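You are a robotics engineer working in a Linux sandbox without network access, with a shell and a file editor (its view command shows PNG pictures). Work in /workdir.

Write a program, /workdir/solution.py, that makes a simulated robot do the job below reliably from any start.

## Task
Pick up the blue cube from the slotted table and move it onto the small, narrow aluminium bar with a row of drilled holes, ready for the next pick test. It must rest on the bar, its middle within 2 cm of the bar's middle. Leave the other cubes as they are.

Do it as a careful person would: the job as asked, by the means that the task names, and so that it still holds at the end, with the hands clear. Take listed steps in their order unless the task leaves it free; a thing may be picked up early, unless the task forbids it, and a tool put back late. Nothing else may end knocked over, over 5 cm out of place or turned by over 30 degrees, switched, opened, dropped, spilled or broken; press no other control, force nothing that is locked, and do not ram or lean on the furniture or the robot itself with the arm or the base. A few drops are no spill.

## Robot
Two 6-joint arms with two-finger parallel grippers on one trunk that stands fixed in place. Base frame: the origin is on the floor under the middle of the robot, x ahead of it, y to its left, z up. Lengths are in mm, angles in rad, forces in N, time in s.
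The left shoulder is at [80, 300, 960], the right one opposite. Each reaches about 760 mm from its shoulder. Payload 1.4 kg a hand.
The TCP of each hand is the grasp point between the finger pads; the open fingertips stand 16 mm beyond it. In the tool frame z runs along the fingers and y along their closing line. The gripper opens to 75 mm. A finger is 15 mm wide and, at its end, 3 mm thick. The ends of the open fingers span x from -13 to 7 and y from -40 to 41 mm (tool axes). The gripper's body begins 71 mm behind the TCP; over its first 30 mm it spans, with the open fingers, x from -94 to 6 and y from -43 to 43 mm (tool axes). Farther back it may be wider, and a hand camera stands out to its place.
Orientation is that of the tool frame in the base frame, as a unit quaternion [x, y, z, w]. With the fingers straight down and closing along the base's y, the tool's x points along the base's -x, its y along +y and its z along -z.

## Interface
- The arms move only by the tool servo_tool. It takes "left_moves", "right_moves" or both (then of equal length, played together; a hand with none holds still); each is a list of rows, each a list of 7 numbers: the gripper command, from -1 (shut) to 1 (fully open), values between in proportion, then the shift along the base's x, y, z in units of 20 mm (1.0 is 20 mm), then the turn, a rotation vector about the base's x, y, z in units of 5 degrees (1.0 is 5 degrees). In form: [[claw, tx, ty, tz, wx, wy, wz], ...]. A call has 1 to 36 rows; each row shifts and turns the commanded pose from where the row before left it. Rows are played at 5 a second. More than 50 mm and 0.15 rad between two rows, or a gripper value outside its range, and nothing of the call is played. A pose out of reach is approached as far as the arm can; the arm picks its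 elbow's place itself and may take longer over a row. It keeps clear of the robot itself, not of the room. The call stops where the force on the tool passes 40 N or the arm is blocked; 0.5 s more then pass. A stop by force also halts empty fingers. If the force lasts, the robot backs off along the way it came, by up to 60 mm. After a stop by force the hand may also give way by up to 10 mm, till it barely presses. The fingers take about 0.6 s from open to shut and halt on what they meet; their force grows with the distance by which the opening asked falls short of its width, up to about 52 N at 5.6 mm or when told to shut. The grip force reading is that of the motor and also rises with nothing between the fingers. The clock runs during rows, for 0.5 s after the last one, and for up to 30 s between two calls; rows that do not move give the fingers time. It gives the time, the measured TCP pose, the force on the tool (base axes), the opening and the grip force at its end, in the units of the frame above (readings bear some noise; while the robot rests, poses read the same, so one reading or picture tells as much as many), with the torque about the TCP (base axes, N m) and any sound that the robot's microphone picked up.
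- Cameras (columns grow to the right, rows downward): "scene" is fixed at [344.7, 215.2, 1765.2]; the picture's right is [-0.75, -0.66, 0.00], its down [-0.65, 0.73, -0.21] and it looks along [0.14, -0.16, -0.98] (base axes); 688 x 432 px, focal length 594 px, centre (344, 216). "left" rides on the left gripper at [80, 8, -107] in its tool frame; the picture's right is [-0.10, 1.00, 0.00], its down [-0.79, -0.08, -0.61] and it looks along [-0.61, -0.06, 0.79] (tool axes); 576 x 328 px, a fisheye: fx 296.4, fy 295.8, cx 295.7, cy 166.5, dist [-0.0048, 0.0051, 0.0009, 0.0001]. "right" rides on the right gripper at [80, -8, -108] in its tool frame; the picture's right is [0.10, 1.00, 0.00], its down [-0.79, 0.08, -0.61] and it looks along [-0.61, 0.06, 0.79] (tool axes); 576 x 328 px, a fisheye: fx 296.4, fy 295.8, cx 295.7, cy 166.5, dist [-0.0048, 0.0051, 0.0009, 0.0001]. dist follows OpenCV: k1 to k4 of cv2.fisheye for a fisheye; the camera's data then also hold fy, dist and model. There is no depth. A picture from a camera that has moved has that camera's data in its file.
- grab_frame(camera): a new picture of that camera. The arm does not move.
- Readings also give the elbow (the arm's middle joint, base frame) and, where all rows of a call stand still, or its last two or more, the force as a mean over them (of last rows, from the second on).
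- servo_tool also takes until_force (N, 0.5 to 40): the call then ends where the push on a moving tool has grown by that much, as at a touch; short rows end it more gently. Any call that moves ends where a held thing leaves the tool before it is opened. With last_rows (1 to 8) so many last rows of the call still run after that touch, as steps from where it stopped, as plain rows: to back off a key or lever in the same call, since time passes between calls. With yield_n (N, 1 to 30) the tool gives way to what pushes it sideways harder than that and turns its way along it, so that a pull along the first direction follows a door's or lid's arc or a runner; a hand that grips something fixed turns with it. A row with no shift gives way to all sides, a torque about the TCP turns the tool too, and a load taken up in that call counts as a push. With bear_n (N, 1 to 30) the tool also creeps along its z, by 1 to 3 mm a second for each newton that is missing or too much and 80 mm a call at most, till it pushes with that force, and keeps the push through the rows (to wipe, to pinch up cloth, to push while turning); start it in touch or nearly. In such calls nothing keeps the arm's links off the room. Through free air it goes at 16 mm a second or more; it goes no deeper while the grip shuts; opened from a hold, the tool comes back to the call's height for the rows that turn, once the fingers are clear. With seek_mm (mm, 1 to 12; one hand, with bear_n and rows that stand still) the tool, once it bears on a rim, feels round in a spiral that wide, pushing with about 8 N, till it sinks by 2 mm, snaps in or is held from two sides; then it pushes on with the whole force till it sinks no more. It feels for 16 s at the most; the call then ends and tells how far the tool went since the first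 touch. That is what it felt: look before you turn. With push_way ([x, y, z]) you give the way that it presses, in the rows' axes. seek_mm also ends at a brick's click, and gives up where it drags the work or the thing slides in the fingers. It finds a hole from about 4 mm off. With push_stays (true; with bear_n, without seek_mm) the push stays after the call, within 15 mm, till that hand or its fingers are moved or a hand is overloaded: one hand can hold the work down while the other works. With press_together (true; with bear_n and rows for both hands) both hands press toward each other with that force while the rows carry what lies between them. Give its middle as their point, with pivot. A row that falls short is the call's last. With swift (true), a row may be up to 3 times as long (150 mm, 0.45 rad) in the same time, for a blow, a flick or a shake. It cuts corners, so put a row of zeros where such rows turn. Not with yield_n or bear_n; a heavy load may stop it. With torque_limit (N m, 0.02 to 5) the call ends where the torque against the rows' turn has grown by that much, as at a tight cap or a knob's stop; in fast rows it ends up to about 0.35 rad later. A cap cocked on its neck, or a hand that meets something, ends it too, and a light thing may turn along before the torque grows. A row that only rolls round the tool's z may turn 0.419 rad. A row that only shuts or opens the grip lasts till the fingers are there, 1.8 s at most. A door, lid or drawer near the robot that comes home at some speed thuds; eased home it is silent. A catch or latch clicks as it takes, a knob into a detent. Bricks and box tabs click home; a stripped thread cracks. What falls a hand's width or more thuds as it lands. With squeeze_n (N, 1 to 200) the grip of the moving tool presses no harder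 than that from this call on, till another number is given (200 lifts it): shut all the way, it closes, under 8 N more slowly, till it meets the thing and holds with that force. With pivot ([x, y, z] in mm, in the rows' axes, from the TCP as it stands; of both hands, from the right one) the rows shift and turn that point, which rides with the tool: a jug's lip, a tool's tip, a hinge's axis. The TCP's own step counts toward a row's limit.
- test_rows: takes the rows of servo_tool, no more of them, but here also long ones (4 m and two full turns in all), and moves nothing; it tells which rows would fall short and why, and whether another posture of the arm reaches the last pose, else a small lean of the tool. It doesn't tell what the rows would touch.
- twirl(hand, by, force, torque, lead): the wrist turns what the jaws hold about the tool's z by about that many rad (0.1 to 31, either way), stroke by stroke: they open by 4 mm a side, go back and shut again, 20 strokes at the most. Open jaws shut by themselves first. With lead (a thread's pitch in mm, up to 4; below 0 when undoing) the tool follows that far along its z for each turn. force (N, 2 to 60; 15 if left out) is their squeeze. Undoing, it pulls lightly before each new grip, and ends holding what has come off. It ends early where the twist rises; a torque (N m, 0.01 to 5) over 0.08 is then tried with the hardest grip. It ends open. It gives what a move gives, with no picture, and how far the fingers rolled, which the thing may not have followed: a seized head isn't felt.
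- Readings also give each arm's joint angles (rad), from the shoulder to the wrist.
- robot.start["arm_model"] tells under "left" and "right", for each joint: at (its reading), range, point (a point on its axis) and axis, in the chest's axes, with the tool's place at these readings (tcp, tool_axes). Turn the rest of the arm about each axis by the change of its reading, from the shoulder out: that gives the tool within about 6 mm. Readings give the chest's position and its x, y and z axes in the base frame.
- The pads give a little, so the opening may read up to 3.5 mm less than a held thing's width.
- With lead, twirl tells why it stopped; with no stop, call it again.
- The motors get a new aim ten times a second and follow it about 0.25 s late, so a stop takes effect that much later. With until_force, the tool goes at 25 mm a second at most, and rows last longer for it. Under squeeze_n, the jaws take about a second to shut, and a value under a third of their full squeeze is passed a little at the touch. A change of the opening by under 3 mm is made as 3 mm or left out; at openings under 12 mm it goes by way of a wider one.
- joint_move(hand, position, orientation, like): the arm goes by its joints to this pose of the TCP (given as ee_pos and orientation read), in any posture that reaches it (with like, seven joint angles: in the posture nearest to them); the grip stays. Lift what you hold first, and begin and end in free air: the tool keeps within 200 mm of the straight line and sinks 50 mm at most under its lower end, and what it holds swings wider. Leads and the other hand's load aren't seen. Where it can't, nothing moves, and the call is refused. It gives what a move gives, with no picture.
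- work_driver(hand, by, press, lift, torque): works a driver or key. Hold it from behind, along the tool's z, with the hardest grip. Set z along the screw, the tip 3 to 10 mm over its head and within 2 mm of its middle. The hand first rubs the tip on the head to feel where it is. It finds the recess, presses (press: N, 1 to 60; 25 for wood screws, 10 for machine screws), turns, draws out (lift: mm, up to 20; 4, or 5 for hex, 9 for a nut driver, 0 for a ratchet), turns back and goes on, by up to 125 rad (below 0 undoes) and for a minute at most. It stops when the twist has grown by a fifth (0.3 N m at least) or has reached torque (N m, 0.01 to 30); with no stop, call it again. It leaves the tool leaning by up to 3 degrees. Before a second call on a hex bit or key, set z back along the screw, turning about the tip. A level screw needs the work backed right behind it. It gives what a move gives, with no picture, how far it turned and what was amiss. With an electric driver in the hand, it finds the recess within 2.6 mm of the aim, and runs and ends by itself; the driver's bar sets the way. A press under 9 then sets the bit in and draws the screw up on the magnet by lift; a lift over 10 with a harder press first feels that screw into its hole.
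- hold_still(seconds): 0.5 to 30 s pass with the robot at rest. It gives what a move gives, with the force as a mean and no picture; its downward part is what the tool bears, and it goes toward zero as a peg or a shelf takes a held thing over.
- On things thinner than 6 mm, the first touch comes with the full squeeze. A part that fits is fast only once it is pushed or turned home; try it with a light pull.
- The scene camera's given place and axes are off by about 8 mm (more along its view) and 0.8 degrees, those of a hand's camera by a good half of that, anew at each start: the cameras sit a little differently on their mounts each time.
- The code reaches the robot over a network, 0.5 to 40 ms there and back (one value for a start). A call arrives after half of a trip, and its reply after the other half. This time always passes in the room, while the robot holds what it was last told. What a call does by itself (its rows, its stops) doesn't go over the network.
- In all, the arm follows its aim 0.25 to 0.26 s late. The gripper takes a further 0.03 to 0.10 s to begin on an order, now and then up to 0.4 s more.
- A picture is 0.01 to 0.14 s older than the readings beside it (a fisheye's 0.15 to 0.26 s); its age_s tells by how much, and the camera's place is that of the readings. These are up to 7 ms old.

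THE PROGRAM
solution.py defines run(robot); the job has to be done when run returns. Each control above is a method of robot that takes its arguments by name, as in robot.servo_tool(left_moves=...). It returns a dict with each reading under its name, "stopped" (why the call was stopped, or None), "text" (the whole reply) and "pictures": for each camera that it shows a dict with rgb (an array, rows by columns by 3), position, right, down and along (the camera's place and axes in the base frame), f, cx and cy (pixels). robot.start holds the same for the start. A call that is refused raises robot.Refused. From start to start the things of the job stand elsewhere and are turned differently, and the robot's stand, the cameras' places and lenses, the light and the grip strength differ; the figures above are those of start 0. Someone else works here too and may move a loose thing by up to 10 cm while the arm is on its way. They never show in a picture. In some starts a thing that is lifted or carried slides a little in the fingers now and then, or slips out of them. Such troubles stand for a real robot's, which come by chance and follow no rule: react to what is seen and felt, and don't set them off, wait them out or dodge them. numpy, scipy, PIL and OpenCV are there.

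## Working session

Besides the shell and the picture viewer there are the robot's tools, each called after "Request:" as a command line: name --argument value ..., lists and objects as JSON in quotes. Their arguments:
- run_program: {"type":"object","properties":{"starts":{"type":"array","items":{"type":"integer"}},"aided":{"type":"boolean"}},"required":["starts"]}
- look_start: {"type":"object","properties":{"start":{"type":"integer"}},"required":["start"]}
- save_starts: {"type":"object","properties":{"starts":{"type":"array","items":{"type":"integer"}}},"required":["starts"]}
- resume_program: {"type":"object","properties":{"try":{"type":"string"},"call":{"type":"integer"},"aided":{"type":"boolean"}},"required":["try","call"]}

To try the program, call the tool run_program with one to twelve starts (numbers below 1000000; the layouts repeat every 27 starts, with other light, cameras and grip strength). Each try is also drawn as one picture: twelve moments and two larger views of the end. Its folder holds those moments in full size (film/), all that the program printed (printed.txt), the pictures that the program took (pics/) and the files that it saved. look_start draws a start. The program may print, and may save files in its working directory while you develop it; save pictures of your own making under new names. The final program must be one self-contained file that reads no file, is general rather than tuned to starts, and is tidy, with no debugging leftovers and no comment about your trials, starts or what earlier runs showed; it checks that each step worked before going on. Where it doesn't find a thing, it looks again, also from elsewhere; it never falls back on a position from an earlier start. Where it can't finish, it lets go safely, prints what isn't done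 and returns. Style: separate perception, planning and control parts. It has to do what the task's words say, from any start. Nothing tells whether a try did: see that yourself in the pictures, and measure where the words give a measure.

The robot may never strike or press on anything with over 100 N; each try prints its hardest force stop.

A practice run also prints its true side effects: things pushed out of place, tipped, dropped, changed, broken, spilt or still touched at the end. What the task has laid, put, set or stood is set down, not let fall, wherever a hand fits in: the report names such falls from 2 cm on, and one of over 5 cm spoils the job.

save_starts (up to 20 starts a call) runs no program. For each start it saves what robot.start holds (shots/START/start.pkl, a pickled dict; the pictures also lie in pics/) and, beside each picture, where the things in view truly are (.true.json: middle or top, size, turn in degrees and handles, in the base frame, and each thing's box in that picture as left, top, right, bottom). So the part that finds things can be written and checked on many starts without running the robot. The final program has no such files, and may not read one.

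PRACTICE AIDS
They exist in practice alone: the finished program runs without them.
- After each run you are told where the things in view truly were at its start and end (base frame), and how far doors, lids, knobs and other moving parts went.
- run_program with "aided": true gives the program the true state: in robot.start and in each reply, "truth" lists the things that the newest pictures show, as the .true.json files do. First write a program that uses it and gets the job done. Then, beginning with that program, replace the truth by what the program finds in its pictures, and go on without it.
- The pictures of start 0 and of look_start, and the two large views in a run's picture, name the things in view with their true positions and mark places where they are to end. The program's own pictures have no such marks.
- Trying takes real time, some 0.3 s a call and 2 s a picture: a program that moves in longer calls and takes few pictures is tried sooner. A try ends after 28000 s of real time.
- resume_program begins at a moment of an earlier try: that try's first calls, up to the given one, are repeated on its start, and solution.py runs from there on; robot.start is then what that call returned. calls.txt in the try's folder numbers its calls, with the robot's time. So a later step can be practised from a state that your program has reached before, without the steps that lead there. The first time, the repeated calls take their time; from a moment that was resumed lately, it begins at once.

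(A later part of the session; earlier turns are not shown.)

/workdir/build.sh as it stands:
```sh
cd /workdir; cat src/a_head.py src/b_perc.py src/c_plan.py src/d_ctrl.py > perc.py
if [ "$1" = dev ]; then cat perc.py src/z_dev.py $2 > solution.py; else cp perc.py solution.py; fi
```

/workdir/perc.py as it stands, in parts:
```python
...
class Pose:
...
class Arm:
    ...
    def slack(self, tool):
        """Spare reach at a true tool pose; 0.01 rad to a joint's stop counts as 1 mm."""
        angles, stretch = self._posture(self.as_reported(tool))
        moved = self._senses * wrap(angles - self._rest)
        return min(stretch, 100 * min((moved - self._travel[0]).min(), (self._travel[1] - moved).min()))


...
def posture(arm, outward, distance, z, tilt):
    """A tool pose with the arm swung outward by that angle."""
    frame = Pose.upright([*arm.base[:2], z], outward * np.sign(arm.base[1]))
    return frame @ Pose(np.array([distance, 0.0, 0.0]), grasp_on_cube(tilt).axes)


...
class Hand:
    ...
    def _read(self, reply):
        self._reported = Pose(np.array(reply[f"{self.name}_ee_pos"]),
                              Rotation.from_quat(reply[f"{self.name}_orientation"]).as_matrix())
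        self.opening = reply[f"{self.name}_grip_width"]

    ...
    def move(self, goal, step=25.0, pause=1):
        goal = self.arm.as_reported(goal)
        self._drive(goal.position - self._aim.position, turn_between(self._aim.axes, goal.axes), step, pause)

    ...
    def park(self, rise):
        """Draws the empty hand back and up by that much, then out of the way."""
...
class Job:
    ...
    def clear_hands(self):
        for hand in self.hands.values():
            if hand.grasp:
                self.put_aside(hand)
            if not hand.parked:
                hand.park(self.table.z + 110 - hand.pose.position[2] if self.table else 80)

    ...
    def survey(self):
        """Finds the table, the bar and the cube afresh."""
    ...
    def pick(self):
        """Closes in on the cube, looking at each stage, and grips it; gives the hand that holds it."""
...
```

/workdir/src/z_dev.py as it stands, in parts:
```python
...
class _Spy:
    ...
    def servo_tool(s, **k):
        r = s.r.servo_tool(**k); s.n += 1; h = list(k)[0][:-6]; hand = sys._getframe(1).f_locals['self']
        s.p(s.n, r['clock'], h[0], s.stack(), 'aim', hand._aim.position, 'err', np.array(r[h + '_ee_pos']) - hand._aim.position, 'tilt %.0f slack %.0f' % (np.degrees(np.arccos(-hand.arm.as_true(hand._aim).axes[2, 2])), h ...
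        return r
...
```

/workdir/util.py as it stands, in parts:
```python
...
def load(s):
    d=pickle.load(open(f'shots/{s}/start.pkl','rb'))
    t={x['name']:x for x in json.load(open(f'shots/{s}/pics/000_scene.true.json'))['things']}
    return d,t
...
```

```bash
cd /workdir && cat runs/009_start202/printed.txt; cut -c1-230 runs/009_start202/trace.txt | sed -n 30,175p
```

```text
inject slip [-11.8  25.8   0. ]
Setback: the cube doesn't come to rest at the expected height.
Setback: the hand camera doesn't show the cube on the table where it was.
Setback: the hand camera doesn't show the cube on the table where it was.
Setback: the hand camera doesn't show the cube on the table where it was.
Setback: the hand camera doesn't show the cube on the table where it was.
Setback: the hand camera doesn't show the cube on the table where it was.
Setback: the hand camera doesn't show the cube on the table where it was.
Done: the blue cube rests on the bar, 15 mm from its middle.
    21 find_bar left [503.   89.5 857.7] 2 lean 0.0 true [504.0, 94.0, 856.0] -178.0 tilt 0 ERR [-1.  -4.5  1.7] 0.1 0.0s
22 36.7 l deliver/set_down/carry/move aim [ 504.1   92.9 1072.8] err [-0.2  1.5  1.6] tilt 40 slack 31 F [-7.1, 4.0, -4.4] 48.8  
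23 41.4 l deliver/set_down/carry/move aim [ 464.5   88.3 1031.5] err [13.2  2.1 12. ] tilt 129 slack -239 F [-1.2, 1.4, 1.5] 48.8  
    24 fit_slots left None
    24 measure_held_cube left [ 513.4   91.3 1024. ] 2 lean 24.2 true [517.0, 92.0, 1024.0] -89.0 tilt 66 ERR [-3.6 -0.7  0. ] 1.2 0.1s
25 42.7 l deliver/set_down/carry/move aim [ 464.3   88.5 1032. ] err [13.5  1.8 11.9] tilt 130 slack -237 F [0.9, -0.5, -0.1] 48.8  
    26 fit_slots left None
    26 measure_held_cube left [ 513.4   91.1 1024.5] 2 lean 24.0 true [517.0, 91.0, 1024.0] -89.0 tilt 66 ERR [-3.6  0.1  0.5] 1.1 0.1s
27 43.9 l deliver/set_down/carry/move aim [ 464.3   88.5 1031.9] err [13.5  1.8 12. ] tilt 129 slack -238 F [0.8, -0.8, 0.4] 48.8  
    28 fit_slots left None
    28 measure_held_cube left [ 513.5   91.2 1024.5] 2 lean 24.2 true [517.0, 91.0, 1024.0] -89.0 tilt 66 ERR [-3.5  0.2  0.5] 1.2 0.1s
29 45.1 l deliver/set_down/nudge aim [ 452.    86.9 1031.9] err [19.9  0.8  6.8] tilt 129 slack -234 F [1.9, -0.8, -1.8] 48.8  
30 46.1 l deliver/set_down/nudge aim [ 450.3   86.9 1031.9] err [20.3  1.5  7.9] tilt 129 slack -233 F [2.9, -1.3, -3.3] 48.8  
31 47.0 l deliver/set_down/nudge aim [ 450.3   86.9 1031.9] err [20.3  1.5  7.9] tilt 129 slack -233 F [2.8, -1.6, -2.0] 48.8  
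32 48.0 l deliver/set_down/nudge aim [ 450.3   86.9 1031.9] err [20.2  1.5  7.9] tilt 129 slack -233 F [3.0, -1.4, -2.2] 48.8  
33 48.7 l deliver/set_down/lower_onto_support aim [ 446.6   86.9 1026.9] err [20.2  1.6 10.5] tilt 129 slack -230 F [3.9, -3.0, -2.7] 48.8  
34 49.4 l deliver/set_down/lower_onto_support aim [ 445.1   87.  1021.9] err [21.4  1.2 15.2] tilt 129 slack -228 F [3.1, -1.2, -3.0] 48.8  
35 50.1 l deliver/set_down/lower_onto_support aim [ 445.1   87.  1016.9] err [20.9  2.2 18. ] tilt 129 slack -227 F [2.1, -1.7, -1.6] 48.8  
36 50.9 l deliver/set_down/lower_onto_support aim [ 444.3   86.6 1011.9] err [21.4  2.1 22.8] tilt 129 slack -225 F [0.5, 0.5, 0.5] 48.8  
37 51.6 l deliver/set_down/lower_onto_support aim [ 444.3   86.6 1006.9] err [21.4  2.8 27.9] tilt 129 slack -223 F [0.7, 1.0, 1.4] 48.8  
38 52.4 l deliver/set_down/lower_onto_support aim [ 444.3   86.6 1001.9] err [22.   2.6 30.3] tilt 129 slack -222 F [-0.9, -0.2, 1.4] 48.8  
39 53.1 l deliver/set_down/lower_onto_support aim [444.3  86.2 996.9] err [22.   3.  35.2] tilt 129 slack -221 F [-0.5, -0.5, 0.3] 48.8  
40 53.8 l deliver/set_down/lower_onto_support aim [444.3  86.2 991.9] err [22.   2.9 36.2] tilt 129 slack -219 F [-1.7, 1.5, 0.9] 48.8  
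41 54.7 l deliver/set_down/lower_onto_support aim [444.3  85.8 986.9] err [21.8  1.8 38.1] tilt 129 slack -218 F [-0.4, 2.0, 1.8] 48.8  
42 55.4 l deliver/set_down/lower_onto_support aim [444.3  86.4 981.9] err [22.1  1.7 43.2] tilt 129 slack -217 F [0.1, 0.3, 0.8] 48.8  
43 56.1 l deliver/set_down/lower_onto_support aim [444.3  86.4 976.9] err [23.2  2.3 43.8] tilt 129 slack -216 F [0.7, -2.6, 0.8] 48.8  
44 56.9 l deliver/set_down/lower_onto_support aim [444.3  86.3 971.9] err [23.   1.7 48.2] tilt 129 slack -215 F [0.0, -0.2, 2.1] 48.8  
45 57.6 l deliver/set_down/lower_onto_support aim [444.3  86.3 966.9] err [23.3  0.8 49.1] tilt 129 slack -213 F [1.7, -1.2, -0.2] 48.8  
46 58.3 l deliver/set_down/lower_onto_support aim [444.3  87.2 961.9] err [23.5  0.4 53.9] tilt 129 slack -212 F [-0.9, 0.1, 1.0] 48.8  
47 59.1 l deliver/set_down/lower_onto_support aim [444.3  87.2 956.9] err [23.5  0.8 55. ] tilt 129 slack -211 F [-0.7, 0.0, 2.0] 48.8  
48 59.8 l deliver/set_down/lower_onto_support aim [444.3  87.5 951.9] err [23.5  0.5 60. ] tilt 129 slack -210 F [-0.2, -0.2, 1.8] 48.8  
49 60.5 l deliver/set_down/lower_onto_support aim [444.3  87.5 946.9] err [24.2  0.9 62.4] tilt 129 slack -209 F [0.3, -0.4, 1.0] 48.8  
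50 61.3 l deliver/set_down/lower_onto_support aim [444.3  87.6 941.9] err [24.1  0.5 66.9] tilt 129 slack -208 F [0.2, 0.0, 1.0] 48.8  
51 62.0 l deliver/set_down/lower_onto_support aim [444.3  87.6 936.9] err [25.   0.4 64.7] tilt 129 slack -208 F [-1.5, 0.3, 1.4] 48.8  
52 62.8 l deliver/set_down/lower_onto_support aim [444.3  87.9 931.9] err [25.6  0.4 66.9] tilt 129 slack -207 F [-1.6, 0.5, 0.9] 48.8  
53 63.5 l deliver/set_down/lower_onto_support aim [444.3  88.  926.9] err [25.6  0.3 71.9] tilt 129 slack -206 F [-1.7, 1.0, 1.5] 48.8  
54 64.2 l deliver/set_down/lower_onto_support aim [444.3  88.  921.9] err [25.6  0.1 73.7] tilt 129 slack -205 F [-0.5, 0.1, 1.5] 48.8  
55 65.0 l deliver/set_down/lower_onto_support aim [444.3  88.3 916.9] err [25.6 -0.2 78.5] tilt 129 slack -205 F [-1.5, -0.1, 1.6] 48.8  
56 65.7 l deliver/set_down/lower_onto_support aim [444.3  88.3 911.9] err [26.2 -1.  79.8] tilt 129 slack -204 F [-0.7, 1.3, 4.5] 48.8  
57 66.4 l deliver/set_down/lower_onto_support aim [444.3  89.  906.9] err [26.5 -1.2 84.9] tilt 129 slack -203 F [-1.3, 0.6, 1.4] 48.8  
58 67.2 l deliver/set_down/lower_onto_support aim [444.3  89.  901.9] err [27.  -1.3 85.1] tilt 129 slack -203 F [-1.3, 0.5, 1.8] 48.8  
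59 67.9 l deliver/set_down/lower_onto_support aim [444.3  89.5 896.9] err [27.5 -1.  84.9] tilt 129 slack -202 F [-1.6, 1.4, 1.2] 48.8  
60 68.6 l deliver/set_down/lower_onto_support aim [444.3  89.5 891.9] err [27.5 -1.  89.9] tilt 129 slack -202 F [-0.5, -0.6, 1.3] 48.8  
61 69.4 l deliver/set_down/lower_onto_support aim [444.3  89.5 886.9] err [27.6 -1.7 92.5] tilt 129 slack -201 F [-1.4, 0.8, 1.9] 48.8  
62 70.1 l deliver/set_down/lower_onto_support aim [444.3  90.  881.9] err [28.5 -1.9 90.8] tilt 129 slack -201 F [-1.3, -0.7, -1.8] 48.8  
63 70.8 l deliver/set_down/lower_onto_support aim [444.3  90.3 876.9] err [28.4 -2.2 95.7] tilt 129 slack -200 F [-1.3, 0.2, -0.5] 48.8  
64 71.6 l deliver/set_down/lower_onto_support aim [444.3  90.3 871.9] err [28.4 -2.4 97.7] tilt 129 slack -200 F [-2.2, 2.0, 1.3] 48.8  
65 72.3 l deliver/set_down/lower_onto_support aim [444.3  90.6 866.9] err [29.2 -1.9 99.7] tilt 129 slack -200 F [-2.6, 2.1, 2.2] 48.8  
66 73.0 l deliver/set_down/lower_onto_support aim [444.3  90.5 861.9] err [ 29.2  -1.8 104.7] tilt 129 slack -200 F [-2.7, 0.9, 1.6] 48.8  
67 73.8 l deliver/set_down/lower_onto_support aim [444.3  90.5 856.9] err [ 29.3  -1.9 104.9] tilt 129 slack -200 F [-1.6, 0.9, 1.5] 48.8  
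68 74.5 l deliver/set_down/lower_onto_support aim [444.3  90.5 851.9] err [ 29.7  -1.9 105. ] tilt 129 slack -199 F [-1.8, 0.9, 0.1] 48.8  
69 75.2 l deliver/set_down/lower_onto_support aim [444.3  90.5 846.9] err [ 29.7  -1.9 110. ] tilt 129 slack -199 F [-1.6, 0.4, 0.1] 48.8  
70 76.0 l deliver/set_down/lower_onto_support aim [444.3  90.5 841.9] err [ 29.7  -1.7 112.9] tilt 129 slack -199 F [-2.5, 1.6, 1.9] 48.8  
71 76.7 l deliver/set_down/lower_onto_support aim [444.3  90.3 836.9] err [ 30.9  -2.5 113.4] tilt 129 slack -199 F [-3.3, 2.0, 1.8] 48.8  
72 77.5 l deliver/set_down/lower_onto_support aim [444.3  90.7 831.9] err [ 30.9  -2.9 118.4] tilt 129 slack -199 F [-1.7, 1.6, 1.4] 48.8  
    73 measure_held_cube left [508.4  88.4 925.4] 2 lean 33.7 true [510.0, 88.0, 925.0] -90.0 tilt 56 ERR [-1.6  0.4  0.4] 2.0 0.0s
74 78.3 l clear_hands/put_aside/lower_onto_support aim [444.3  90.7 826.9] err [ 30.8  -3.2 119.9] tilt 129 slack -199 F [-5.0, 2.5, 3.2] 48.8  
75 79.1 l clear_hands/put_aside/lower_onto_support aim [443.5  90.8 821.9] err [ 31.6  -3.4 125. ] tilt 129 slack -199 F [-3.4, 1.4, 1.1] 48.8  
76 79.8 l clear_hands/put_aside/lower_onto_support aim [443.5  90.8 816.9] err [ 32.2  -3.9 124.1] tilt 129 slack -199 F [0.3, -0.3, 0.5] 48.8  
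77 80.5 l clear_hands/put_aside/lower_onto_support aim [442.4  91.2 811.9] err [ 32.6  -5.1 127. ] tilt 129 slack -199 F [-3.8, 2.7, 3.3] 48.8  
78 81.3 l clear_hands/put_aside/lower_onto_support aim [441.7  92.1 806.9] err [ 33.6  -5.5 132. ] tilt 129 slack -199 F [-2.2, 1.9, 1.1] 48.8  
79 82.0 l clear_hands/put_aside/lower_onto_support aim [441.7  92.1 801.9] err [ 33.6  -5.8 132.9] tilt 129 slack -199 F [-1.7, 1.3, 1.0] 48.8  
80 82.8 l clear_hands/put_aside/lower_onto_support aim [440.9  92.9 796.9] err [ 34.4  -6.4 136.6] tilt 129 slack -199 F [-2.2, 2.4, 1.8] 48.8  
81 83.5 l clear_hands/put_aside/lower_onto_support aim [440.9  92.9 791.9] err [ 34.3  -5.7 136.5] tilt 129 slack -199 F [-2.2, -0.2, 1.2] 48.8  
82 84.2 l clear_hands/put_aside/lower_onto_support aim [440.1  93.2 786.9] err [ 35.4  -7.2 139.1] tilt 129 slack -199 F [-1.6, 0.7, 1.9] 48.8  
83 85.0 l clear_hands/put_aside/lower_onto_support aim [439.1  94.1 781.9] err [ 36.4  -8.1 144.1] tilt 129 slack -199 F [-2.0, 1.2, 1.8] 48.8  
84 85.7 l clear_hands/put_aside/lower_onto_support aim [439.1  94.1 776.9] err [ 36.7  -7.7 146.4] tilt 129 slack -200 F [-2.2, 1.7, 2.7] 48.8  
85 86.4 l clear_hands/put_aside/lower_onto_support aim [438.3  94.9 771.9] err [ 37.6  -8.5 151.2] tilt 129 slack -200 F [-2.0, 2.0, 3.6] 48.8  
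86 87.2 l clear_hands/put_aside/lower_onto_support aim [438.3  94.9 766.9] err [ 37.7  -8.6 156.2] tilt 129 slack -200 F [-2.0, -0.1, 2.9] 48.8  
87 87.9 l clear_hands/put_aside/lower_onto_support aim [438.3  94.9 761.9] err [ 38.9 -10.  161. ] tilt 129 slack -201 F [-1.8, 1.8, 3.7] 48.8  
88 88.6 l clear_hands/put_aside/lower_onto_support aim [438.3  94.9 756.9] err [ 39.5 -10.5 165.9] tilt 129 slack -201 F [-2.4, 1.2, 3.3] 48.8  
89 89.4 l clear_hands/put_aside/lower_onto_support aim [438.3  94.9 751.9] err [ 39.5 -10.5 170.9] tilt 129 slack -202 F [-2.2, 2.1, 4.1] 48.8  
90 91.1 l clear_hands/put_aside/let_go/set_grip aim [438.3  94.9 751.9] err [ 39.3 -10.9 171.5] tilt 129 slack -202 F [-0.5, 0.1, -0.1] 74.9  
91 95.2 l clear_hands/park/move aim [415.2  82.8 962.2] err [ 37.8  -9.3 161.9] tilt 94 slack 5 F [-3.4, 1.3, -3.2] 74.9  
92 97.0 l clear_hands/park/move aim [ 303.1  417.3 1006.3] err [ 112.5 -230.9  131.3] tilt 6 slack 21 F [-5.4, 2.0, -4.6] 74.9  
    93 fit_slots scene (array([-0.6,  0.1, -1.2]), 938.0, 2.4)
    93 find_bar scene [498.6  88.3 857.6] 2 lean 0.0 true [504.0, 94.0, 856.0] -178.0 tilt 0 ERR [-5.4 -5.7  1.6] 0.2 0.0s
    93 find_cube scene [490.2  80.9 870.6] 1 lean 0.0 true [494.0, 84.0, 887.0] -89.0 tilt 90 ERR [ -3.8  -3.1 -16.4] 0.0 0.2s
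    93 find_cube scene [487.5  78.7 882.6] 1 lean 0.0 true [494.0, 84.0, 887.0] -89.0 tilt 90 ERR [-6.5 -5.3 -4.4] 0.3 0.2s
94 99.7 l pick/move aim [426.   77.3 961.2] err [ 43.  -39.  154.7] tilt 30 slack 73 F [-2.6, 3.0, -1.4] 74.9  
    95 fit_slots left (array([ 0.1, -0. ,  0.1]), 302.1, -0.6)
    95 measure_resting_cube left None true [494.0, 84.0, 887.0] -89.0 tilt 90 0.0s
96 102.0 l clear_hands/park/move aim [ 303.1  417.3 1006.9] err [ 108.  -211.9  127.7] tilt 6 slack 21 F [5.2, -2.1, 4.1] 74.9  
    97 fit_slots scene (array([-0.6,  0.2, -1.2]), 938.8, 3.2)
    97 find_bar scene [497.7  88.5 856.8] 2 lean 0.0 true [504.0, 94.0, 856.0] -178.0 tilt 0 ERR [-6.3 -5.5  0.8] 0.2 0.0s
    97 find_cube scene [489.4  81.3 869.8] 1 lean 0.0 true [494.0, 84.0, 887.0] -89.0 tilt 90 ERR [ -4.6  -2.7 -17.2] -0.2 0.2s
    97 find_cube scene [486.7  79.1 881.8] 1 lean 0.0 true [494.0, 84.0, 887.0] -89.0 tilt 90 ERR [-7.3 -4.9 -5.2] 0.2 0.2s
98 105.2 l pick/move aim [425.2  77.8 960.9] err [ 47.8 -52.6 152.6] tilt 30 slack 74 F [-2.7, 3.0, -0.8] 74.9  
    99 fit_slots left (array([-0.,  0., -0.]), 296.7, -0.5)
    99 measure_resting_cube left None true [494.0, 84.0, 887.0] -89.0 tilt 90 0.0s
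100 107.9 l clear_hands/park/move aim [ 303.1  417.3 1007.5] err [  98.4 -188.8  126. ] tilt 6 slack 21 F [2.9, -1.4, 1.7] 74.9  
    101 fit_slots scene (array([-0.6,  0.2, -1.2]), 938.3, 2.7)
    101 find_bar scene [498.1  88.2 857.3] 2 lean 0.0 true [504.0, 94.0, 856.0] -178.0 tilt 0 ERR [-5.9 -5.8  1.3] 0.3 0.0s
    101 find_cube scene [489.8  80.9 870.3] 1 lean 0.0 true [494.0, 84.0, 887.0] -89.0 tilt 90 ERR [ -4.2  -3.1 -16.7] -0.1 0.2s
    101 find_cube scene [487.2  78.7 882.3] 1 lean 0.0 true [494.0, 84.0, 887.0] -89.0 tilt 90 ERR [-6.8 -5.3 -4.7] 0.3 0.2s
102 111.1 l pick/move aim [425.7  77.3 961.9] err [ 50.6 -67.8 146.8] tilt 30 slack 73 F [1.4, -0.3, 0.5] 74.9  
    103 fit_slots left (array([-0.1,  0.1,  0.1]), 287.5, -0.2)
    103 measure_resting_cube left None true [494.0, 84.0, 887.0] -89.0 tilt 90 0.0s
104 113.9 l clear_hands/park/move aim [ 303.1  417.3 1007.8] err [  94.7 -180.6  127. ] tilt 6 slack 21 F [3.5, -1.0, 2.8] 74.9  
    105 fit_slots scene (array([-0.6,  0.1, -1.2]), 937.8, 2.2)
    105 find_bar scene [498.7  88.4 857.8] 2 lean 0.0 true [504.0, 94.0, 856.0] -178.0 tilt 0 ERR [-5.3 -5.6  1.8] 0.1 0.0s
    105 find_cube scene [490.4  81.  870.8] 1 lean 0.0 true [494.0, 84.0, 887.0] -89.0 tilt 90 ERR [ -3.6  -3.  -16.2] 0.3 0.2s
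    105 find_cube scene [487.7  78.8 882.8] 1 lean 0.0 true [494.0, 84.0, 887.0] -89.0 tilt 90 ERR [-6.3 -5.2 -4.2] 0.4 0.2s
106 117.3 l pick/move aim [426.2  77.3 962.9] err [ 53.3 -76.9 144. ] tilt 30 slack 73 F [-2.0, 1.5, -0.8] 74.9  
    107 fit_slots left (array([ 0.1, -0.1, -0.2]), 282.4, 0.1)
    107 measure_resting_cube left None true [494.0, 84.0, 887.0] -89.0 tilt 90 0.0s
108 120.4 l clear_hands/park/move aim [ 303.1  417.3 1007.6] err [  84.1 -156.2  124.2] tilt 6 slack 21 F [4.1, -0.8, 2.8] 74.9  
    109 fit_slots scene (array([-0.5,  0.1, -1.1]), 937.9, 2.3)
    109 find_bar scene [498.9  89.7 857.7] 2 lean 0.0 true [504.0, 94.0, 856.0] -178.0 tilt 0 ERR [-5.1 -4.3  1.7] 0.2 0.0s
    109 find_cube scene [490.5  82.5 870.7] 1 lean 0.0 true [494.0, 84.0, 887.0] -89.0 tilt 90 ERR [ -3.5  -1.5 -16.3] 0.0 0.2s
    109 find_cube scene [487.8  80.2 882.7] 1 lean 0.0 true [494.0, 84.0, 887.0] -89.0 tilt 90 ERR [-6.2 -3.8 -4.3] 0.2 0.2s
110 124.2 l pick/move aim [426.3  78.8 962.6] err [ 57.9 -98.8 135.2] tilt 30 slack 73 F [-1.7, 1.2, -0.2] 74.9  
    111 fit_slots left (array([ 0. ,  0.1, -0. ]), 269.4, 0.1)
    111 measure_resting_cube left None true [494.0, 84.0, 887.0] -89.0 tilt 90 0.0s
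112 127.7 l clear_hands/park/move aim [ 303.1  417.3 1007.7] err [  78.5 -144.1  122.8] tilt 6 slack 21 F [2.8, 0.0, 2.8] 74.9  
    113 fit_slots scene (array([-0.6,  0.1, -1.2]), 937.7, 2.1)
    113 find_bar scene [498.9  88.9 857.9] 2 lean 0.0 true [504.0, 94.0, 856.0] -178.0 tilt 0 ERR [-5.1 -5.1  1.9] 0.1 0.0s
    113 find_cube scene [490.5  81.6 870.9] 1 lean 0.0 true [494.0, 84.0, 887.0] -89.0 tilt 90 ERR [ -3.5  -2.4 -16.1] -0.0 0.2s
    113 find_cube scene [487.8  79.4 882.9] 1 lean 0.0 true [494.0, 84.0, 887.0] -89.0 tilt 90 ERR [-6.2 -4.6 -4.1] 0.2 0.2s
114 131.7 l pick/move aim [426.3  78.1 962.8] err [  62.1 -102.9  132.8] tilt 30 slack 73 F [-1.2, 1.4, -0.6] 74.9  
    115 fit_slots left (array([-0.1, -0. ,  0.1]), 264.3, -0.9)
    115 measure_resting_cube left None true [494.0, 84.0, 887.0] -89.0 tilt 90 0.0s
116 135.2 l clear_hands/park/move aim [ 303.1  417.3 1008.4] err [  74.9 -135.3  119.2] tilt 6 slack 20 F [4.7, -0.5, 3.4] 74.9  
    117 fit_slots scene (array([-0.5,  0.2, -1.1]), 938.2, 2.6)
    117 find_bar scene [498.5  89.4 857.4] 2 lean 0.0 true [504.0, 94.0, 856.0] -178.0 tilt 0 ERR [-5.5 -4.6  1.4] 0.3 0.0s
    117 find_cube scene [490.2  82.1 870.4] 1 lean 0.0 true [494.0, 84.0, 887.0] -89.0 tilt 90 ERR [ -3.8  -1.9 -16.6] -0.2 0.2s
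    117 find_cube scene [487.5  79.8 882.4] 1 lean 0.0 true [494.0, 84.0, 887.0] -89.0 tilt 90 ERR [-6.5 -4.2 -4.6] -0.1 0.2s
```

```bash
cd /workdir && ls runs/009_start202; sed -n 20,34p runs/009_start202/calls.txt | cut -c1-400; sed -n 88,100p runs/009_start202/calls.txt | cut -c1-400; cut -c1-230 runs/009_start202/trace.txt | sed -n 1,31p
```

```text
calls.txt
film
film.png
pics
printed.txt
rec.pkl
solution.py
trace.txt
20 32.1 s servo_tool
21 32.2 s grab_frame
22 36.7 s servo_tool
23 41.4 s servo_tool
24 41.5 s grab_frame
25 42.7 s servo_tool
26 42.7 s grab_frame
27 43.9 s servo_tool
28 43.9 s grab_frame
29 45.1 s servo_tool
30 46.1 s servo_tool
31 47.0 s servo_tool
32 48.0 s servo_tool
33 48.7 s servo_tool
34 49.4 s servo_tool
88 88.6 s servo_tool
89 89.4 s servo_tool
90 91.1 s servo_tool
91 95.2 s servo_tool
92 97.0 s servo_tool
93 97.0 s grab_frame
94 99.7 s servo_tool
95 99.7 s grab_frame
96 102.0 s servo_tool
97 102.0 s grab_frame
98 105.2 s servo_tool
99 105.2 s grab_frame
100 107.9 s servo_tool
1 2.1 l clear_hands/park/move aim [381.7 301.2 964.3] err [-2.1 -0.5 -5.3] tilt 1 slack 22 F [0.3, 0.1, -2.9] 74.9  
2 4.1 l clear_hands/park/move aim [303.1 417.3 999.8] err [ 1.3  0.1 -0.4] tilt 6 slack 23 F [2.5, 0.7, 0.7] 74.9  
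3 6.0 r clear_hands/park/move aim [ 381.9 -302.4  963.8] err [-0.9 -1.1 -6.8] tilt 0 slack 22 F [-1.0, -0.5, -1.7] 74.9  
4 8.0 r clear_hands/park/move aim [ 303.1 -417.5  999.8] err [ 2.3 -0.5 -2.1] tilt 6 slack 23 F [3.9, -1.4, 1.4] 74.9  
    5 fit_slots scene (array([-0.5,  0.1, -1.1]), 937.9, 2.3)
    5 find_bar scene [498.6  89.4 857.7] 2 lean 0.0 true [504.0, 94.0, 856.0] -178.0 tilt 0 ERR [-5.4 -4.6  1.7] 0.1 0.3s
    5 find_cube scene [530.7 -70.9 870.7] -26 lean 0.0 true [536.0, -66.0, 875.0] -117.0 tilt 0 ERR [-5.3 -4.9 -4.3] 0.9 0.2s
6 13.5 l pick/move aim [433.7 -23.3 957.7] err [-2.5  2.5 -0.2] tilt 40 slack 100 F [-2.5, 3.5, -1.2] 74.9  
    7 fit_slots left (array([0.8, 0.8, 1.9]), 142.3, -4.7)
    7 measure_resting_cube left [538.8 -73.1 868.8] -26 lean 0.0 true [536.0, -66.0, 875.0] -117.0 tilt 0 ERR [ 2.8 -7.1 -6.2] 0.7 0.1s
8 16.1 l pick/close_in/move aim [502.5 -55.1 924.1] err [0.6 0.4 5. ] tilt 40 slack 57 F [-5.0, 3.1, -1.7] 74.9  
    9 fit_slots left (array([-0. ,  0.2, -0.3]), 108.4, -0.5)
    9 measure_resting_cube left [538.4 -70.1 869.8] -26 lean 0.0 true [536.0, -66.0, 875.0] -117.0 tilt 0 ERR [ 2.4 -4.1 -5.2] 0.8 0.0s
10 17.2 l pick/close_in/move aim [509.  -55.5 916.8] err [-2.2  0.9  2.6] tilt 40 slack 55 F [-6.4, 4.0, -0.4] 74.9  
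11 19.4 l pick/close_in/move aim [536.7 -69.2 879. ] err [-1.4  0.8  3.7] tilt 40 slack 39 F [-7.1, 5.5, -0.9] 74.9  
    12 fit_slots left (array([-0. ,  0.1, -0.1]), 63.4, 0.0)
    12 measure_resting_cube left [537.8 -69.5 870.6] -26 lean 0.0 true [536.0, -66.0, 875.0] -117.0 tilt 0 ERR [ 1.8 -3.5 -4.4] 0.8 0.1s
13 21.1 l pick/set_grip aim [536.7 -69.2 879. ] err [-1.1  0.5  3.9] tilt 40 slack 39 F [-2.7, 1.2, 0.4] 49.1  
14 23.3 l pick/move aim [535.6 -68.7 926.9] err [-0.9  1.7 -5.9] tilt 40 slack 25 F [-4.1, 3.7, -2.4] 49.1  
    15 fit_slots left (array([ 0., -0.,  0.]), 102.4, -1.0)
    15 measure_held_cube left [536.1 -68.7 908.3] -26 lean 0.5 true [534.0, -65.0, 913.0] -117.0 tilt 1 ERR [ 2.1 -3.7 -4.7] 0.6 0.2s
16 27.4 l deliver/see_bar/carry/move aim [491.5 116.5 927.4] err [-0.  -0.5 -7.9] tilt 40 slack 113 F [4.5, -2.6, 0.1] 49.1  
    17 fit_slots left (array([-0.1, -0.4, -0.1]), 104.9, 1.2)
    17 measure_held_cube left [493.3 115.5 909. ] 1 lean 0.9 true [492.0, 117.0, 913.0] -89.0 tilt 1 ERR [ 1.3 -1.5 -4. ] 0.1 0.2s
18 28.9 l deliver/see_bar aim [491.5 116.5 937.4] err [-1.   0.3 -9.8] tilt 40 slack 109 F [-0.6, -0.4, -1.6] 60.1  
19 30.6 l deliver/see_bar aim [491.5 116.5 937.4] err [-1.2  0.4 -9.7] tilt 40 slack 109 F [0.3, -0.4, 0.1] 48.8  
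20 32.1 l deliver/see_bar/see_bar/carry/move aim [503.5  90.6 925.2] err [0.9 2.5 1.9] tilt 39 slack 107 F [-3.3, 3.5, -1.5] 48.8  
    21 fit_slots left (array([-0. , -0.1,  0.2]), 110.0, 0.3)
    21 measure_held_cube left [507.7  92.7 882.3] -14 lean 88.9 true [507.0, 97.0, 887.0] -87.0 tilt 1 ERR [ 0.7 -4.3 -4.7] -16.5 0.1s
    21 find_bar left [503.   89.5 857.7] 2 lean 0.0 true [504.0, 94.0, 856.0] -178.0 tilt 0 ERR [-1.  -4.5  1.7] 0.1 0.0s
22 36.7 l deliver/set_down/carry/move aim [ 504.1   92.9 1072.8] err [-0.2  1.5  1.6] tilt 40 slack 31 F [-7.1, 4.0, -4.4] 48.8  
```

```bash
cd /workdir && ls runs | tr '\n' ' '; ls shots | tr '\n' ' '; ls shots/0 shots/0/pics; cat shots/0/pics/*scene*.true.json | head -60
```

```text
003_start0 003_start1 003_start22 004_start0 004_start1 004_start2 004_start3 004_start4 004_start5 005_start1 005_start11 005_start15 005_start16 005_start19 005_start2 005_start20 005_start21 005_start23 005_start6 005_start7 005_start8 006_start10 006_start12 006_start13 006_start14 006_start15 006_start17 006_start18 006_start22 006_start24 006_start25 006_start26 006_start9 007_start1001 007_start10010 007_start11011 007_start12012 007_start2002 007_start3003 007_start4004 007_start5005 007_start6006 007_start7007 007_start8008 007_start9009 008_start100 008_start101 008_start102 008_start103 008_start104 008_start105 008_start106 008_start107 008_start108 008_start109 008_start110 008_start111 009_start200 009_start201 009_start202 009_start203 009_start204 009_start205 009_start206 009_start207 009_start208 009_start209 009_start210 009_start212 0 1 10 11 12 13 14 15 16 17 18 19 2 20 21 22 23 24 25 26 27 28 29 3 30 31 32 33 34 35 36 37 38 39 4 5 6 7 8 9 shots/0:
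pics
start.pkl

shots/0/pics:
000_left.json
000_left.png
000_left.true.json
000_right.json
000_right.png
000_right.true.json
000_scene.json
000_scene.png
000_scene.true.json
{"time_s": 0.0, "things": [{"name": "blue cube", "centre": [531.0, 14.0, 875.0], "size": [50.0, 50.0, 50.0], "yaw": 177.0, "tilt": 0, "foot_top_z": [850.0, 900.0], "box": [308, 136, 353, 188]}, {"name": "drilled aluminium bar", "centre": [605.0, 235.0, 856.0], "size": [114.0, 46.0, 12.0], "yaw": -166.0, "tilt": 0, "foot_top_z": [850.0, 862.0], "box": [160, 205, 239, 266]}, {"name": "red cube", "centre": [752.0, -174.0, 875.0], "size": [50.0, 50.0, 50.0], "yaw": 68.0, "tilt": 0, "foot_top_z": [850.0, 900.0], "box": [291, 0, 329, 23]}, {"name": "white cube", "centre": [827.0, -323.0, 875.0], "size": [50.0, 50.0, 50.0], "yaw": 65.0, "tilt": 0, "foot_top_z": [850.0, 900.0]}]}
```

```bash
cd /workdir && cat > t12.py <<'E'
import glob,json,re,numpy as np
for f in sorted(glob.glob('runs/*/trace.txt')):
    s=int(f.split('start')[1].split('/')[0])
    T={t['name']:t for t in json.load(open(f'shots/{s%27}/pics/000_scene.true.json'))['things']}
    o=[]
    for k,n in (('find_cube','blue cube'),('find_bar','drilled aluminium bar')):
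        l=next((l for l in open(f) if k+' scene [' in l),None)
        if l and n in T:
            p=np.array(re.search(r'scene \[([^\]]*)\]',l).group(1).split(),float)
            o.append(round(np.linalg.norm((p-T[n]['centre'])[:2])))
    print(f.split('/')[1],o,end=' | ')
E
python t12.py
```

```text
004_start0 [2, 5] | 004_start1 [9, 10] | 004_start2 [11, 9] | 004_start3 [10, 10] | 004_start4 [2, 1] | 004_start5 [5, 5] | 005_start1 [9, 10] | 005_start11 [12, 12] | 005_start15 [6, 7] | 005_start16 [5, 5] | 005_start19 [4, 6] | 005_start2 [11, 9] | 005_start20 [5, 4] | 005_start21 [11, 11] | 005_start23 [13, 13] | 005_start6 [2, 1] | 005_start7 [3, 5] | 005_start8 [8, 8] | 006_start10 [12, 13] | 006_start12 [7, 7] | 006_start13 [11, 10] | 006_start14 [7, 7] | 006_start15 [7, 7] | 006_start17 [11, 12] | 006_start18 [11, 6] | 006_start22 [11, 11] | 006_start24 [3, 5] | 006_start25 [8, 8] | 006_start26 [11, 9] | 006_start9 [3, 2] | 007_start1001 [4, 3] | 007_start10010 [4, 4] | 007_start11011 [7, 8] | 007_start12012 [8, 5] | 007_start2002 [6, 4] | 007_start3003 [9, 10] | 007_start4004 [6, 5] | 007_start5005 [5, 5] | 007_start6006 [1, 2] | 007_start7007 [3, 3] | 007_start8008 [8, 8] | 007_start9009 [10, 10] | 008_start100 [8, 9] | 008_start101 [8, 13] | 008_start102 [14, 16] | 008_start103 [5, 5] | 008_start104 [3, 3] | 008_start105 [7, 7] | 008_start106 [6, 3] | 008_start107 [11, 11] | 008_start108 [10, 8] | 008_start109 [5, 5] | 008_start110 [7, 6] | 008_start111 [10, 9] | 009_start200 [7, 7] | 009_start201 [7, 5] | 009_start202 [7, 7] | 009_start203 [2, 1] | 009_start204 [5, 10] | 009_start205 [8, 10] | 009_start206 [10, 11] | 009_start207 [2, 2] | 009_start208 [4, 4] | 009_start209 [12, 11] | 009_start210 [3, 4] | 009_start212 [7, 6] | 
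```

```bash
cd /workdir && cat > src/y_exp.py <<'E'
def _run(robot):
    job=Job(robot); job.clear_hands(); job.survey()
    h=job.hands['left']
    def raw(rows,**k):
        r=robot.r.servo_tool(left_moves=rows,**k); h._read(r)
        print('>>',len(rows),rows[0],k,'\n',r['left_ee_pos'],r['left_grip_width'],repr(r['stopped']),[l for l in r['text'].splitlines() if not l.startswith(('left','right','chest'))])
    h.move(posture(h.arm,0.45,450,1050,0.1),pause=2); print(h._aim.position,h._reported.position, h.arm.slack(h.pose))
    raw([[1,0.9,0.43,0,0,0,0]]*8+[[1,0,0,0,0,0,0]])
    raw([[1,-0.9,-0.43,0,0,0,0]]*8+[[1,0,0,0,0,0,0]])
    h._aim=h._reported
    h.park(0)
    h=job.pick(); assert h.name=='left'
    raw([[-1,0,0,0,0,0,0]]*8,squeeze_n=1)
    raw([[-1,0,0,0.5,0,0,0]]*3+[[-1,0,0,-0.5,0,0,0]]*3+[[-1,0,0,0,0,0,0]]*8)
    raw([[-1,0,0,0,0,0,0]]*3)
    raw([[-1,0,0,-0.25,0,0,0]]*24,squeeze_n=200)
    raw([[-1,0,0,0,0,0,0]]*3)
    raw([[-1,0,0,0.5,0,0,0]]*5+[[-1,0,0,0,0,0,0]])
E
sh build.sh dev src/y_exp.py
```

```text
(no output)
```

Request:
run_program --starts '[0]' --aided true

```text
start 0: the program ran to its end; ended at 50 s after 26 calls; force stops 0; side effects: blue cube is still touched; picture: runs/010_start0/film.png
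truly, at the start (base frame, mm): blue cube middle [531.0, 14.0, 875.0], turned 177.0 degrees; drilled aluminium bar middle [605.0, 235.0, 856.0], turned -166.0 degrees; red cube middle [752.0, -174.0, 875.0], turned 68.0 degrees; white cube middle [827.0, -323.0, 875.0], turned 65.0 degrees
truly, at the end (base frame, mm): blue cube middle [547.0, 6.0, 877.0], turned 176.0 degrees; drilled aluminium bar middle [605.0, 235.0, 856.0], turned -166.0 degrees; red cube middle [752.0, -174.0, 875.0], turned 68.0 degrees; white cube middle [827.0, -323.0, 875.0], turned 65.0 degrees
[ 465.   495.7 1050. ] [ 394.1  459.  1025.8] 1.8089156721865285
>> 9 [1, 0.9, 0.43, 0, 0, 0, 0] {} 
 [398.0, 460.8, 1023.9] 74.9 None ['clock: 11.2']
>> 9 [1, -0.9, -0.43, 0, 0, 0, 0] {} 
 [252.0, 392.0, 1023.6] 74.9 None ['clock: 13.5']
>> 8 [-1, 0, 0, 0, 0, 0, 0] {'squeeze_n': 1} 
 [529.2, 4.4, 925.4] 50.0 None ['clock: 35.0']
>> 14 [-1, 0, 0, 0.5, 0, 0, 0] {} 
 [531.1, 3.3, 929.8] 50.0 None ['clock: 38.4']
>> 3 [-1, 0, 0, 0, 0, 0, 0] {} 
 [531.3, 4.5, 928.3] 50.0 None ['clock: 41.3']
>> 24 [-1, 0, 0, -0.25, 0, 0, 0] {'squeeze_n': 200} 
 [558.4, -9.0, 883.8] 49.3 None ['clock: 46.6']
>> 3 [-1, 0, 0, 0, 0, 0, 0] {} 
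 [558.9, -9.2, 883.9] 49.3 None ['clock: 47.8']
>> 6 [-1, 0, 0, 0.5, 0, 0, 0] {} 
 [548.4, -3.5, 886.6] 49.3 None ['clock: 49.5']
```

```bash
cd /workdir && cat > src/y_exp.py <<'E'
def _run(robot):
    job=Job(robot); job.clear_hands(); job.survey()
    h=job.hands['left']
    def raw(rows,**k):
        r=robot.r.servo_tool(left_moves=rows,**k); h._read(r)
        print('>>',len(rows),rows[0],k,'\n',r['left_ee_pos'],r['left_force'],r['left_grip_width'],repr(r['stopped']),[l for l in r['text'].splitlines() if not l.startswith(('left_','right_','chest'))], [k for k in r if not k.startswith(('left_','right_','chest'))])
    h.move(posture(h.arm,0.45,300,1000,0.1),pause=2); print(h._aim.position,h._reported.position, h.arm.slack(h.pose))
    raw([[1,0.9,0.43,0,0,0,0]]*12+[[1,0,0,0,0,0,0]])
    raw([[1,-0.9,-0.43,0,0,0,0]]*4+[[1,0,0,0,0,0,0]])
    raw([[1,0.18,0.086,0,0,0,0]]*30+[[1,0,0,0,0,0,0]])
    raw([[1,-0.9,-0.43,0,0,0,0]]*4+[[1,0,0,0,0,0,0]])
    h._aim=h._reported
    h.park(0)
    h.move(Pose(np.array([480,150,930.]),posture(h.arm,-0.3,300,1000,0.1).axes))
    raw([[-1,0,0,-0.25,0,0,0]]*36)
    raw([[-1,0,0,0,0,0,0]]*3)
    raw([[-1,0,0,0.5,0,0,0]]*5+[[-1,0,0,0,0,0,0]])
    raw([[-1,0,0,0.5,0,0,0]]*5+[[-1,0,0,0,0,0,0]])
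E
sh build.sh dev src/y_exp.py
```

```text
(no output)
```

Request:
run_program --starts '[0]' --aided true

```text
start 0: the program ran to its end; ended at 38 s after 16 calls; force stops 0; side effects: none; picture: runs/011_start0/film.png
truly, at the start (base frame, mm): blue cube middle [531.0, 14.0, 875.0], turned 177.0 degrees; drilled aluminium bar middle [605.0, 235.0, 856.0], turned -166.0 degrees; red cube middle [752.0, -174.0, 875.0], turned 68.0 degrees; white cube middle [827.0, -323.0, 875.0], turned 65.0 degrees
truly, at the end (base frame, mm): blue cube middle [531.0, 14.0, 875.0], turned 177.0 degrees; drilled aluminium bar middle [605.0, 235.0, 856.0], turned -166.0 degrees; red cube middle [752.0, -174.0, 875.0], turned 68.0 degrees
1, -0.9, -0.43, 0, 0, 0, 0] {} 
 [354.9, 440.0, 994.0] [4.6, 2.4, 2.3] 74.9 None ['clock: 13.6', "left joints allow a turn about the tool's z of: [2.094, -2.094]"] ['stopped', 'text', 'clock', "left joints allow a turn about the tool's z of", 'truth', 'pictures']
>> 31 [1, 0.18, 0.086, 0, 0, 0, 0] {} 
 [439.2, 480.3, 999.2] [1.2, -0.7, 0.6] 74.9 None ['clock: 18.7', 'left hand out of reach, approached as far as the arm can: row 23 (row 23: joint 4 at its end (1 is at the shoulder); short by 6.0 mm and 0.0 rad)', "left joints allow a turn about the tool's z of: [2.094, -2.094]"] ['stopped', 'text', 'clock', 'left hand out of reach, approached as far as the arm can', "left joints allow a turn about the tool's z of", 'truth', 'pictures']
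>> 5 [1, -0.9, -0.43, 0, 0, 0, 0] {} 
 [359.5, 443.0, 993.4] [3.7, 0.6, 2.7] 74.9 None ['clock: 20.3', "left joints allow a turn about the tool's z of: [2.094, -2.094]"] ['stopped', 'text', 'clock', "left joints allow a turn about the tool's z of", 'truth', 'pictures']
>> 36 [-1, 0, 0, -0.25, 0, 0, 0] {} 
 [468.2, 155.4, 866.2] [1.0, 0.4, 6.0] 0.0 'stopped in row 36 (left hand): the arm was blocked (hand on something outside); the commanded pose is now the measured one' ['clock: 33.1', "left joints allow a turn about the tool's z of: [2.094, -2.094]", 'stops so far: 1', 'stopped in row 36 (left hand): the arm was blocked (hand on something outside); the commanded pose is now the measured one'] ['stopped', 'text', 'clock', "left joints allow a turn about the tool's z of", 'stops so far', 'stopped in row 36 (left hand)', 'truth', 'pictures']
>> 3 [-1, 0, 0, 0, 0, 0, 0] {} 
 [468.3, 155.4, 866.4] [0.3, -0.8, 6.6] 0.0 None ['clock: 34.3', "left joints allow a turn about the tool's z of: [2.094, -2.094]", 'stops so far: 1'] ['stopped', 'text', 'clock', "left joints allow a turn about the tool's z of", 'stops so far', 'truth', 'pictures']
>> 6 [-1, 0, 0, 0.5, 0, 0, 0] {} 
 [478.9, 153.0, 903.4] [-9.9, 3.1, -3.3] 0.0 None ['clock: 36.0', "left joints allow a turn about the tool's z of: [2.094, -2.094]", 'stops so far: 1'] ['stopped', 'text', 'clock', "left joints allow a turn about the tool's z of", 'stops so far', 'truth', 'pictures']
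>> 6 [-1, 0, 0, 0.5, 0, 0, 0] {} 
 [477.8, 153.0, 958.4] [-7.3, 3.0, -2.6] 0.0 None ['clock: 37.8', "left joints allow a turn about the tool's z of: [2.094, -2.094]", 'stops so far: 1'] ['stopped', 'text', 'clock', "left joints allow a turn about the tool's z of", 'stops so far', 'truth', 'pictures']
```

```bash
cd /workdir && cat > t13.py <<'E'
import glob,re,numpy as np,sys
for f in sorted(glob.glob(f'runs/{sys.argv[1]}/trace.txt')):
    o=[]
    for l in open(f):
        m=re.search(r'^(\d+) \S+ \w (\S+) aim \[[^\]]*\] err \[([^\]]*)\] tilt (\d+) slack (-?\d+)',l)
        if m:
            e=np.array(m.group(3).split(),float)
            if np.linalg.norm(e)>20 or int(m.group(5))<5: o.append((m.group(1),m.group(2).split('/')[-2:],e.round().tolist(),m.group(5)))
    if o: print(f.split('/')[1],len(o),o[:4])
E
python t13.py '00[6-9]*'; cut -c1-220 runs/009_start212/trace.txt | sed -n 5,40p
```

```text
006_start22 4 [('34', ['set_down', 'lower_onto_support'], [5.0, -3.0, 20.0], '102'), ('35', ['set_down', 'lower_onto_support'], [7.0, -4.0, 23.0], '103'), ('36', ['set_down', 'lower_onto_support'], [8.0, -4.0, 26.0], '104'), ('37', ['set_down', 'lower_onto_support'], [10.0, -5.0, 29.0], '105')]
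009_start202 78 [('23', ['carry', 'move'], [13.0, 2.0, 12.0], '-239'), ('25', ['carry', 'move'], [14.0, 2.0, 12.0], '-237'), ('27', ['carry', 'move'], [14.0, 2.0, 12.0], '-238'), ('29', ['set_down', 'nudge'], [20.0, 1.0, 7.0], '-234')]
009_start205 1 [('34', ['pick', 'move'], [-1.0, 0.0, -4.0], '4')]
    5 fit_slots scene (array([ 0.5, -0.3,  0.8]), 898.4, -18.1)
    5 find_bar scene [665.8  96.6 878.1] 120 lean 0.0 true [669.0, 102.0, 856.0] -59.0 tilt 0 ERR [-3.2 -5.4 22.1] -1.1 0.4s
    5 find_cube scene [630.9  -5.7 891.1] 78 lean 0.0 true [636.0, -1.0, 875.0] -10.0 tilt 0 ERR [-5.1 -4.7 16.1] -2.3 0.2s
6 13.3 l pick/move aim [502.7  22.2 978.1] err [-2.   1.1  1.7] tilt 51 slack 107 F [-2.6, 2.0, -0.4] 74.9  
    7 fit_slots left (array([-0.4,  0.1,  0. ]), 132.8, 15.2)
    7 measure_resting_cube left [639.9  -5.3 889.7] 79 lean 0.0 true [636.0, -1.0, 875.0] -10.0 tilt 0 ERR [ 3.9 -4.3 14.7] -1.0 0.1s
8 16.2 l pick/close_in/move aim [586.3   5.1 916.5] err [-0.7  0.3  3.6] tilt 54 slack 71 F [-5.2, 3.1, -0.9] 74.9  
    9 fit_slots left (array([-0.1,  0.1, -0.4]), 64.3, -1.0)
    9 measure_resting_cube left [638.9  -0.5 890.7] 83 lean 0.0 true [636.0, -1.0, 875.0] -10.0 tilt 0 ERR [ 2.9  0.5 15.7] 2.9 0.9s
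10 18.4 l pick/close_in/move aim [594.4   5.1 911.6] err [-0.3 -0.9  4. ] tilt 54 slack 62 F [-9.2, 7.6, -0.9] 74.9  
11 20.6 l pick/close_in/move aim [632.9   0.2 882.4] err [ 0.4 -1.   6.1] tilt 54 slack 36 F [-9.8, 5.6, 0.9] 74.9  
12 21.5 l pick/close_in/nudge aim [632.9   0.2 877.3] err [-0.2 -1.   6.1] tilt 54 slack 37 F [-6.0, 2.3, 1.1] 74.9  
    13 measure_resting_cube left [637.7  -1.3 891.3] 80 lean 0.0 true [636.0, -1.0, 875.0] -10.0 tilt 0 ERR [ 1.7 -0.3 16.3] -0.4 0.6s
14 23.4 l pick/set_grip aim [632.9   0.2 877.3] err [ 0.8 -1.4  5.9] tilt 54 slack 37 F [-6.7, 3.6, -0.1] 50.0  
15 25.7 l pick/move aim [633.7  -1.2 927. ] err [ -3.4   1.  -18.8] tilt 54 slack 25 F [0.4, -0.3, -2.6] 50.0  
    16 fit_slots left (array([0.1, 0.2, 0.1]), 54.1, -0.9)
    16 measure_held_cube left [634.    0.1 916. ] -10 lean 0.9 true [633.0, 1.0, 899.0] -10.0 tilt 2 ERR [ 1.  -0.9 17. ] -0.5 0.1s
17 26.6 l deliver/see_bar/carry/move aim [629.    0.2 932.6] err [-1.5  0.6 -9.6] tilt 52 slack 20 F [3.3, -1.5, -1.1] 50.0  
18 29.5 l deliver/see_bar/carry/move aim [694.9 118.  932.7] err [-0.7  0.2  1.7] tilt 52 slack 10 F [2.7, -1.4, 1.4] 49.3  
    19 fit_slots left (array([-0.4,  0.5,  0. ]), 84.9, 2.3)
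    19 measure_held_cube left [695.7 117.  944.3] -30 lean 0.8 true [695.0, 118.0, 927.0] -26.0 tilt 3 ERR [ 0.7 -1.  17.3] -3.6 0.0s
20 30.7 l deliver/see_bar aim [694.9 118.  942.7] err [-0.1  0.1  4.2] tilt 51 slack 7 F [-7.6, 1.0, -1.5] 60.2  
21 32.6 l deliver/see_bar aim [694.9 118.  942.7] err [-0.3 -0.3 -2.9] tilt 51 slack 7 F [5.1, -1.7, 1.2] 0.0  
22 33.9 l clear_hands/park/move aim [665.8 132.2 961.6] err [ 0.4 -0.6 -8.3] tilt 51 slack 29 F [9.3, -2.6, 1.7] 0.0  
23 38.5 l clear_hands/park/move aim [303.1 417.4 985.6] err [ 2.8 -2.7 -2.3] tilt 6 slack 29 F [0.5, -0.4, -0.2] 74.9  
    24 fit_slots scene (array([ 0.5, -0.3,  0.8]), 898.1, -18.4)
    24 find_bar scene [666.1  96.4 878.4] 120 lean 0.0 true [669.0, 102.0, 856.0] -59.0 tilt 0 ERR [-2.9 -5.6 22.4] -1.2 0.0s
    24 find_cube scene [690.  132.6 891.4] 29 lean 0.0 true [691.0, 139.0, 883.0] -62.0 tilt 112 ERR [-1.  -6.4  8.4] 0.8 0.2s
    25 fit_slots scene (array([ 0.5, -0.2,  0.8]), 899.1, -17.4)
    25 find_bar scene [665.5  96.7 877.4] 120 lean 0.0 true [669.0, 102.0, 856.0] -59.0 tilt 0 ERR [-3.5 -5.3 21.4] -1.2 0.0s
    25 find_cube scene [688.7 132.4 890.4] 29 lean 0.0 true [691.0, 139.0, 883.0] -62.0 tilt 112 ERR [-2.3 -6.6  7.4] 0.5 0.2s
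    26 fit_slots scene (array([ 0.5, -0.3,  0.8]), 898.7, -17.8)
    26 find_bar scene [665.7  96.5 877.8] 120 lean 0.0 true [669.0, 102.0, 856.0] -59.0 tilt 0 ERR [-3.3 -5.5 21.8] -1.1 0.0s
    26 find_cube scene [689.2 132.4 890.8] 29 lean 0.0 true [691.0, 139.0, 883.0] -62.0 tilt 112 ERR [-1.8 -6.6  7.8] 0.6 0.2s
    27 fit_slots scene (array([ 0.5, -0.3,  0.8]), 898.7, -17.8)
    27 find_bar scene [665.8  96.8 877.8] 120 lean 0.0 true [669.0, 102.0, 856.0] -59.0 tilt 0 ERR [-3.2 -5.2 21.8] -1.1 0.0s
```

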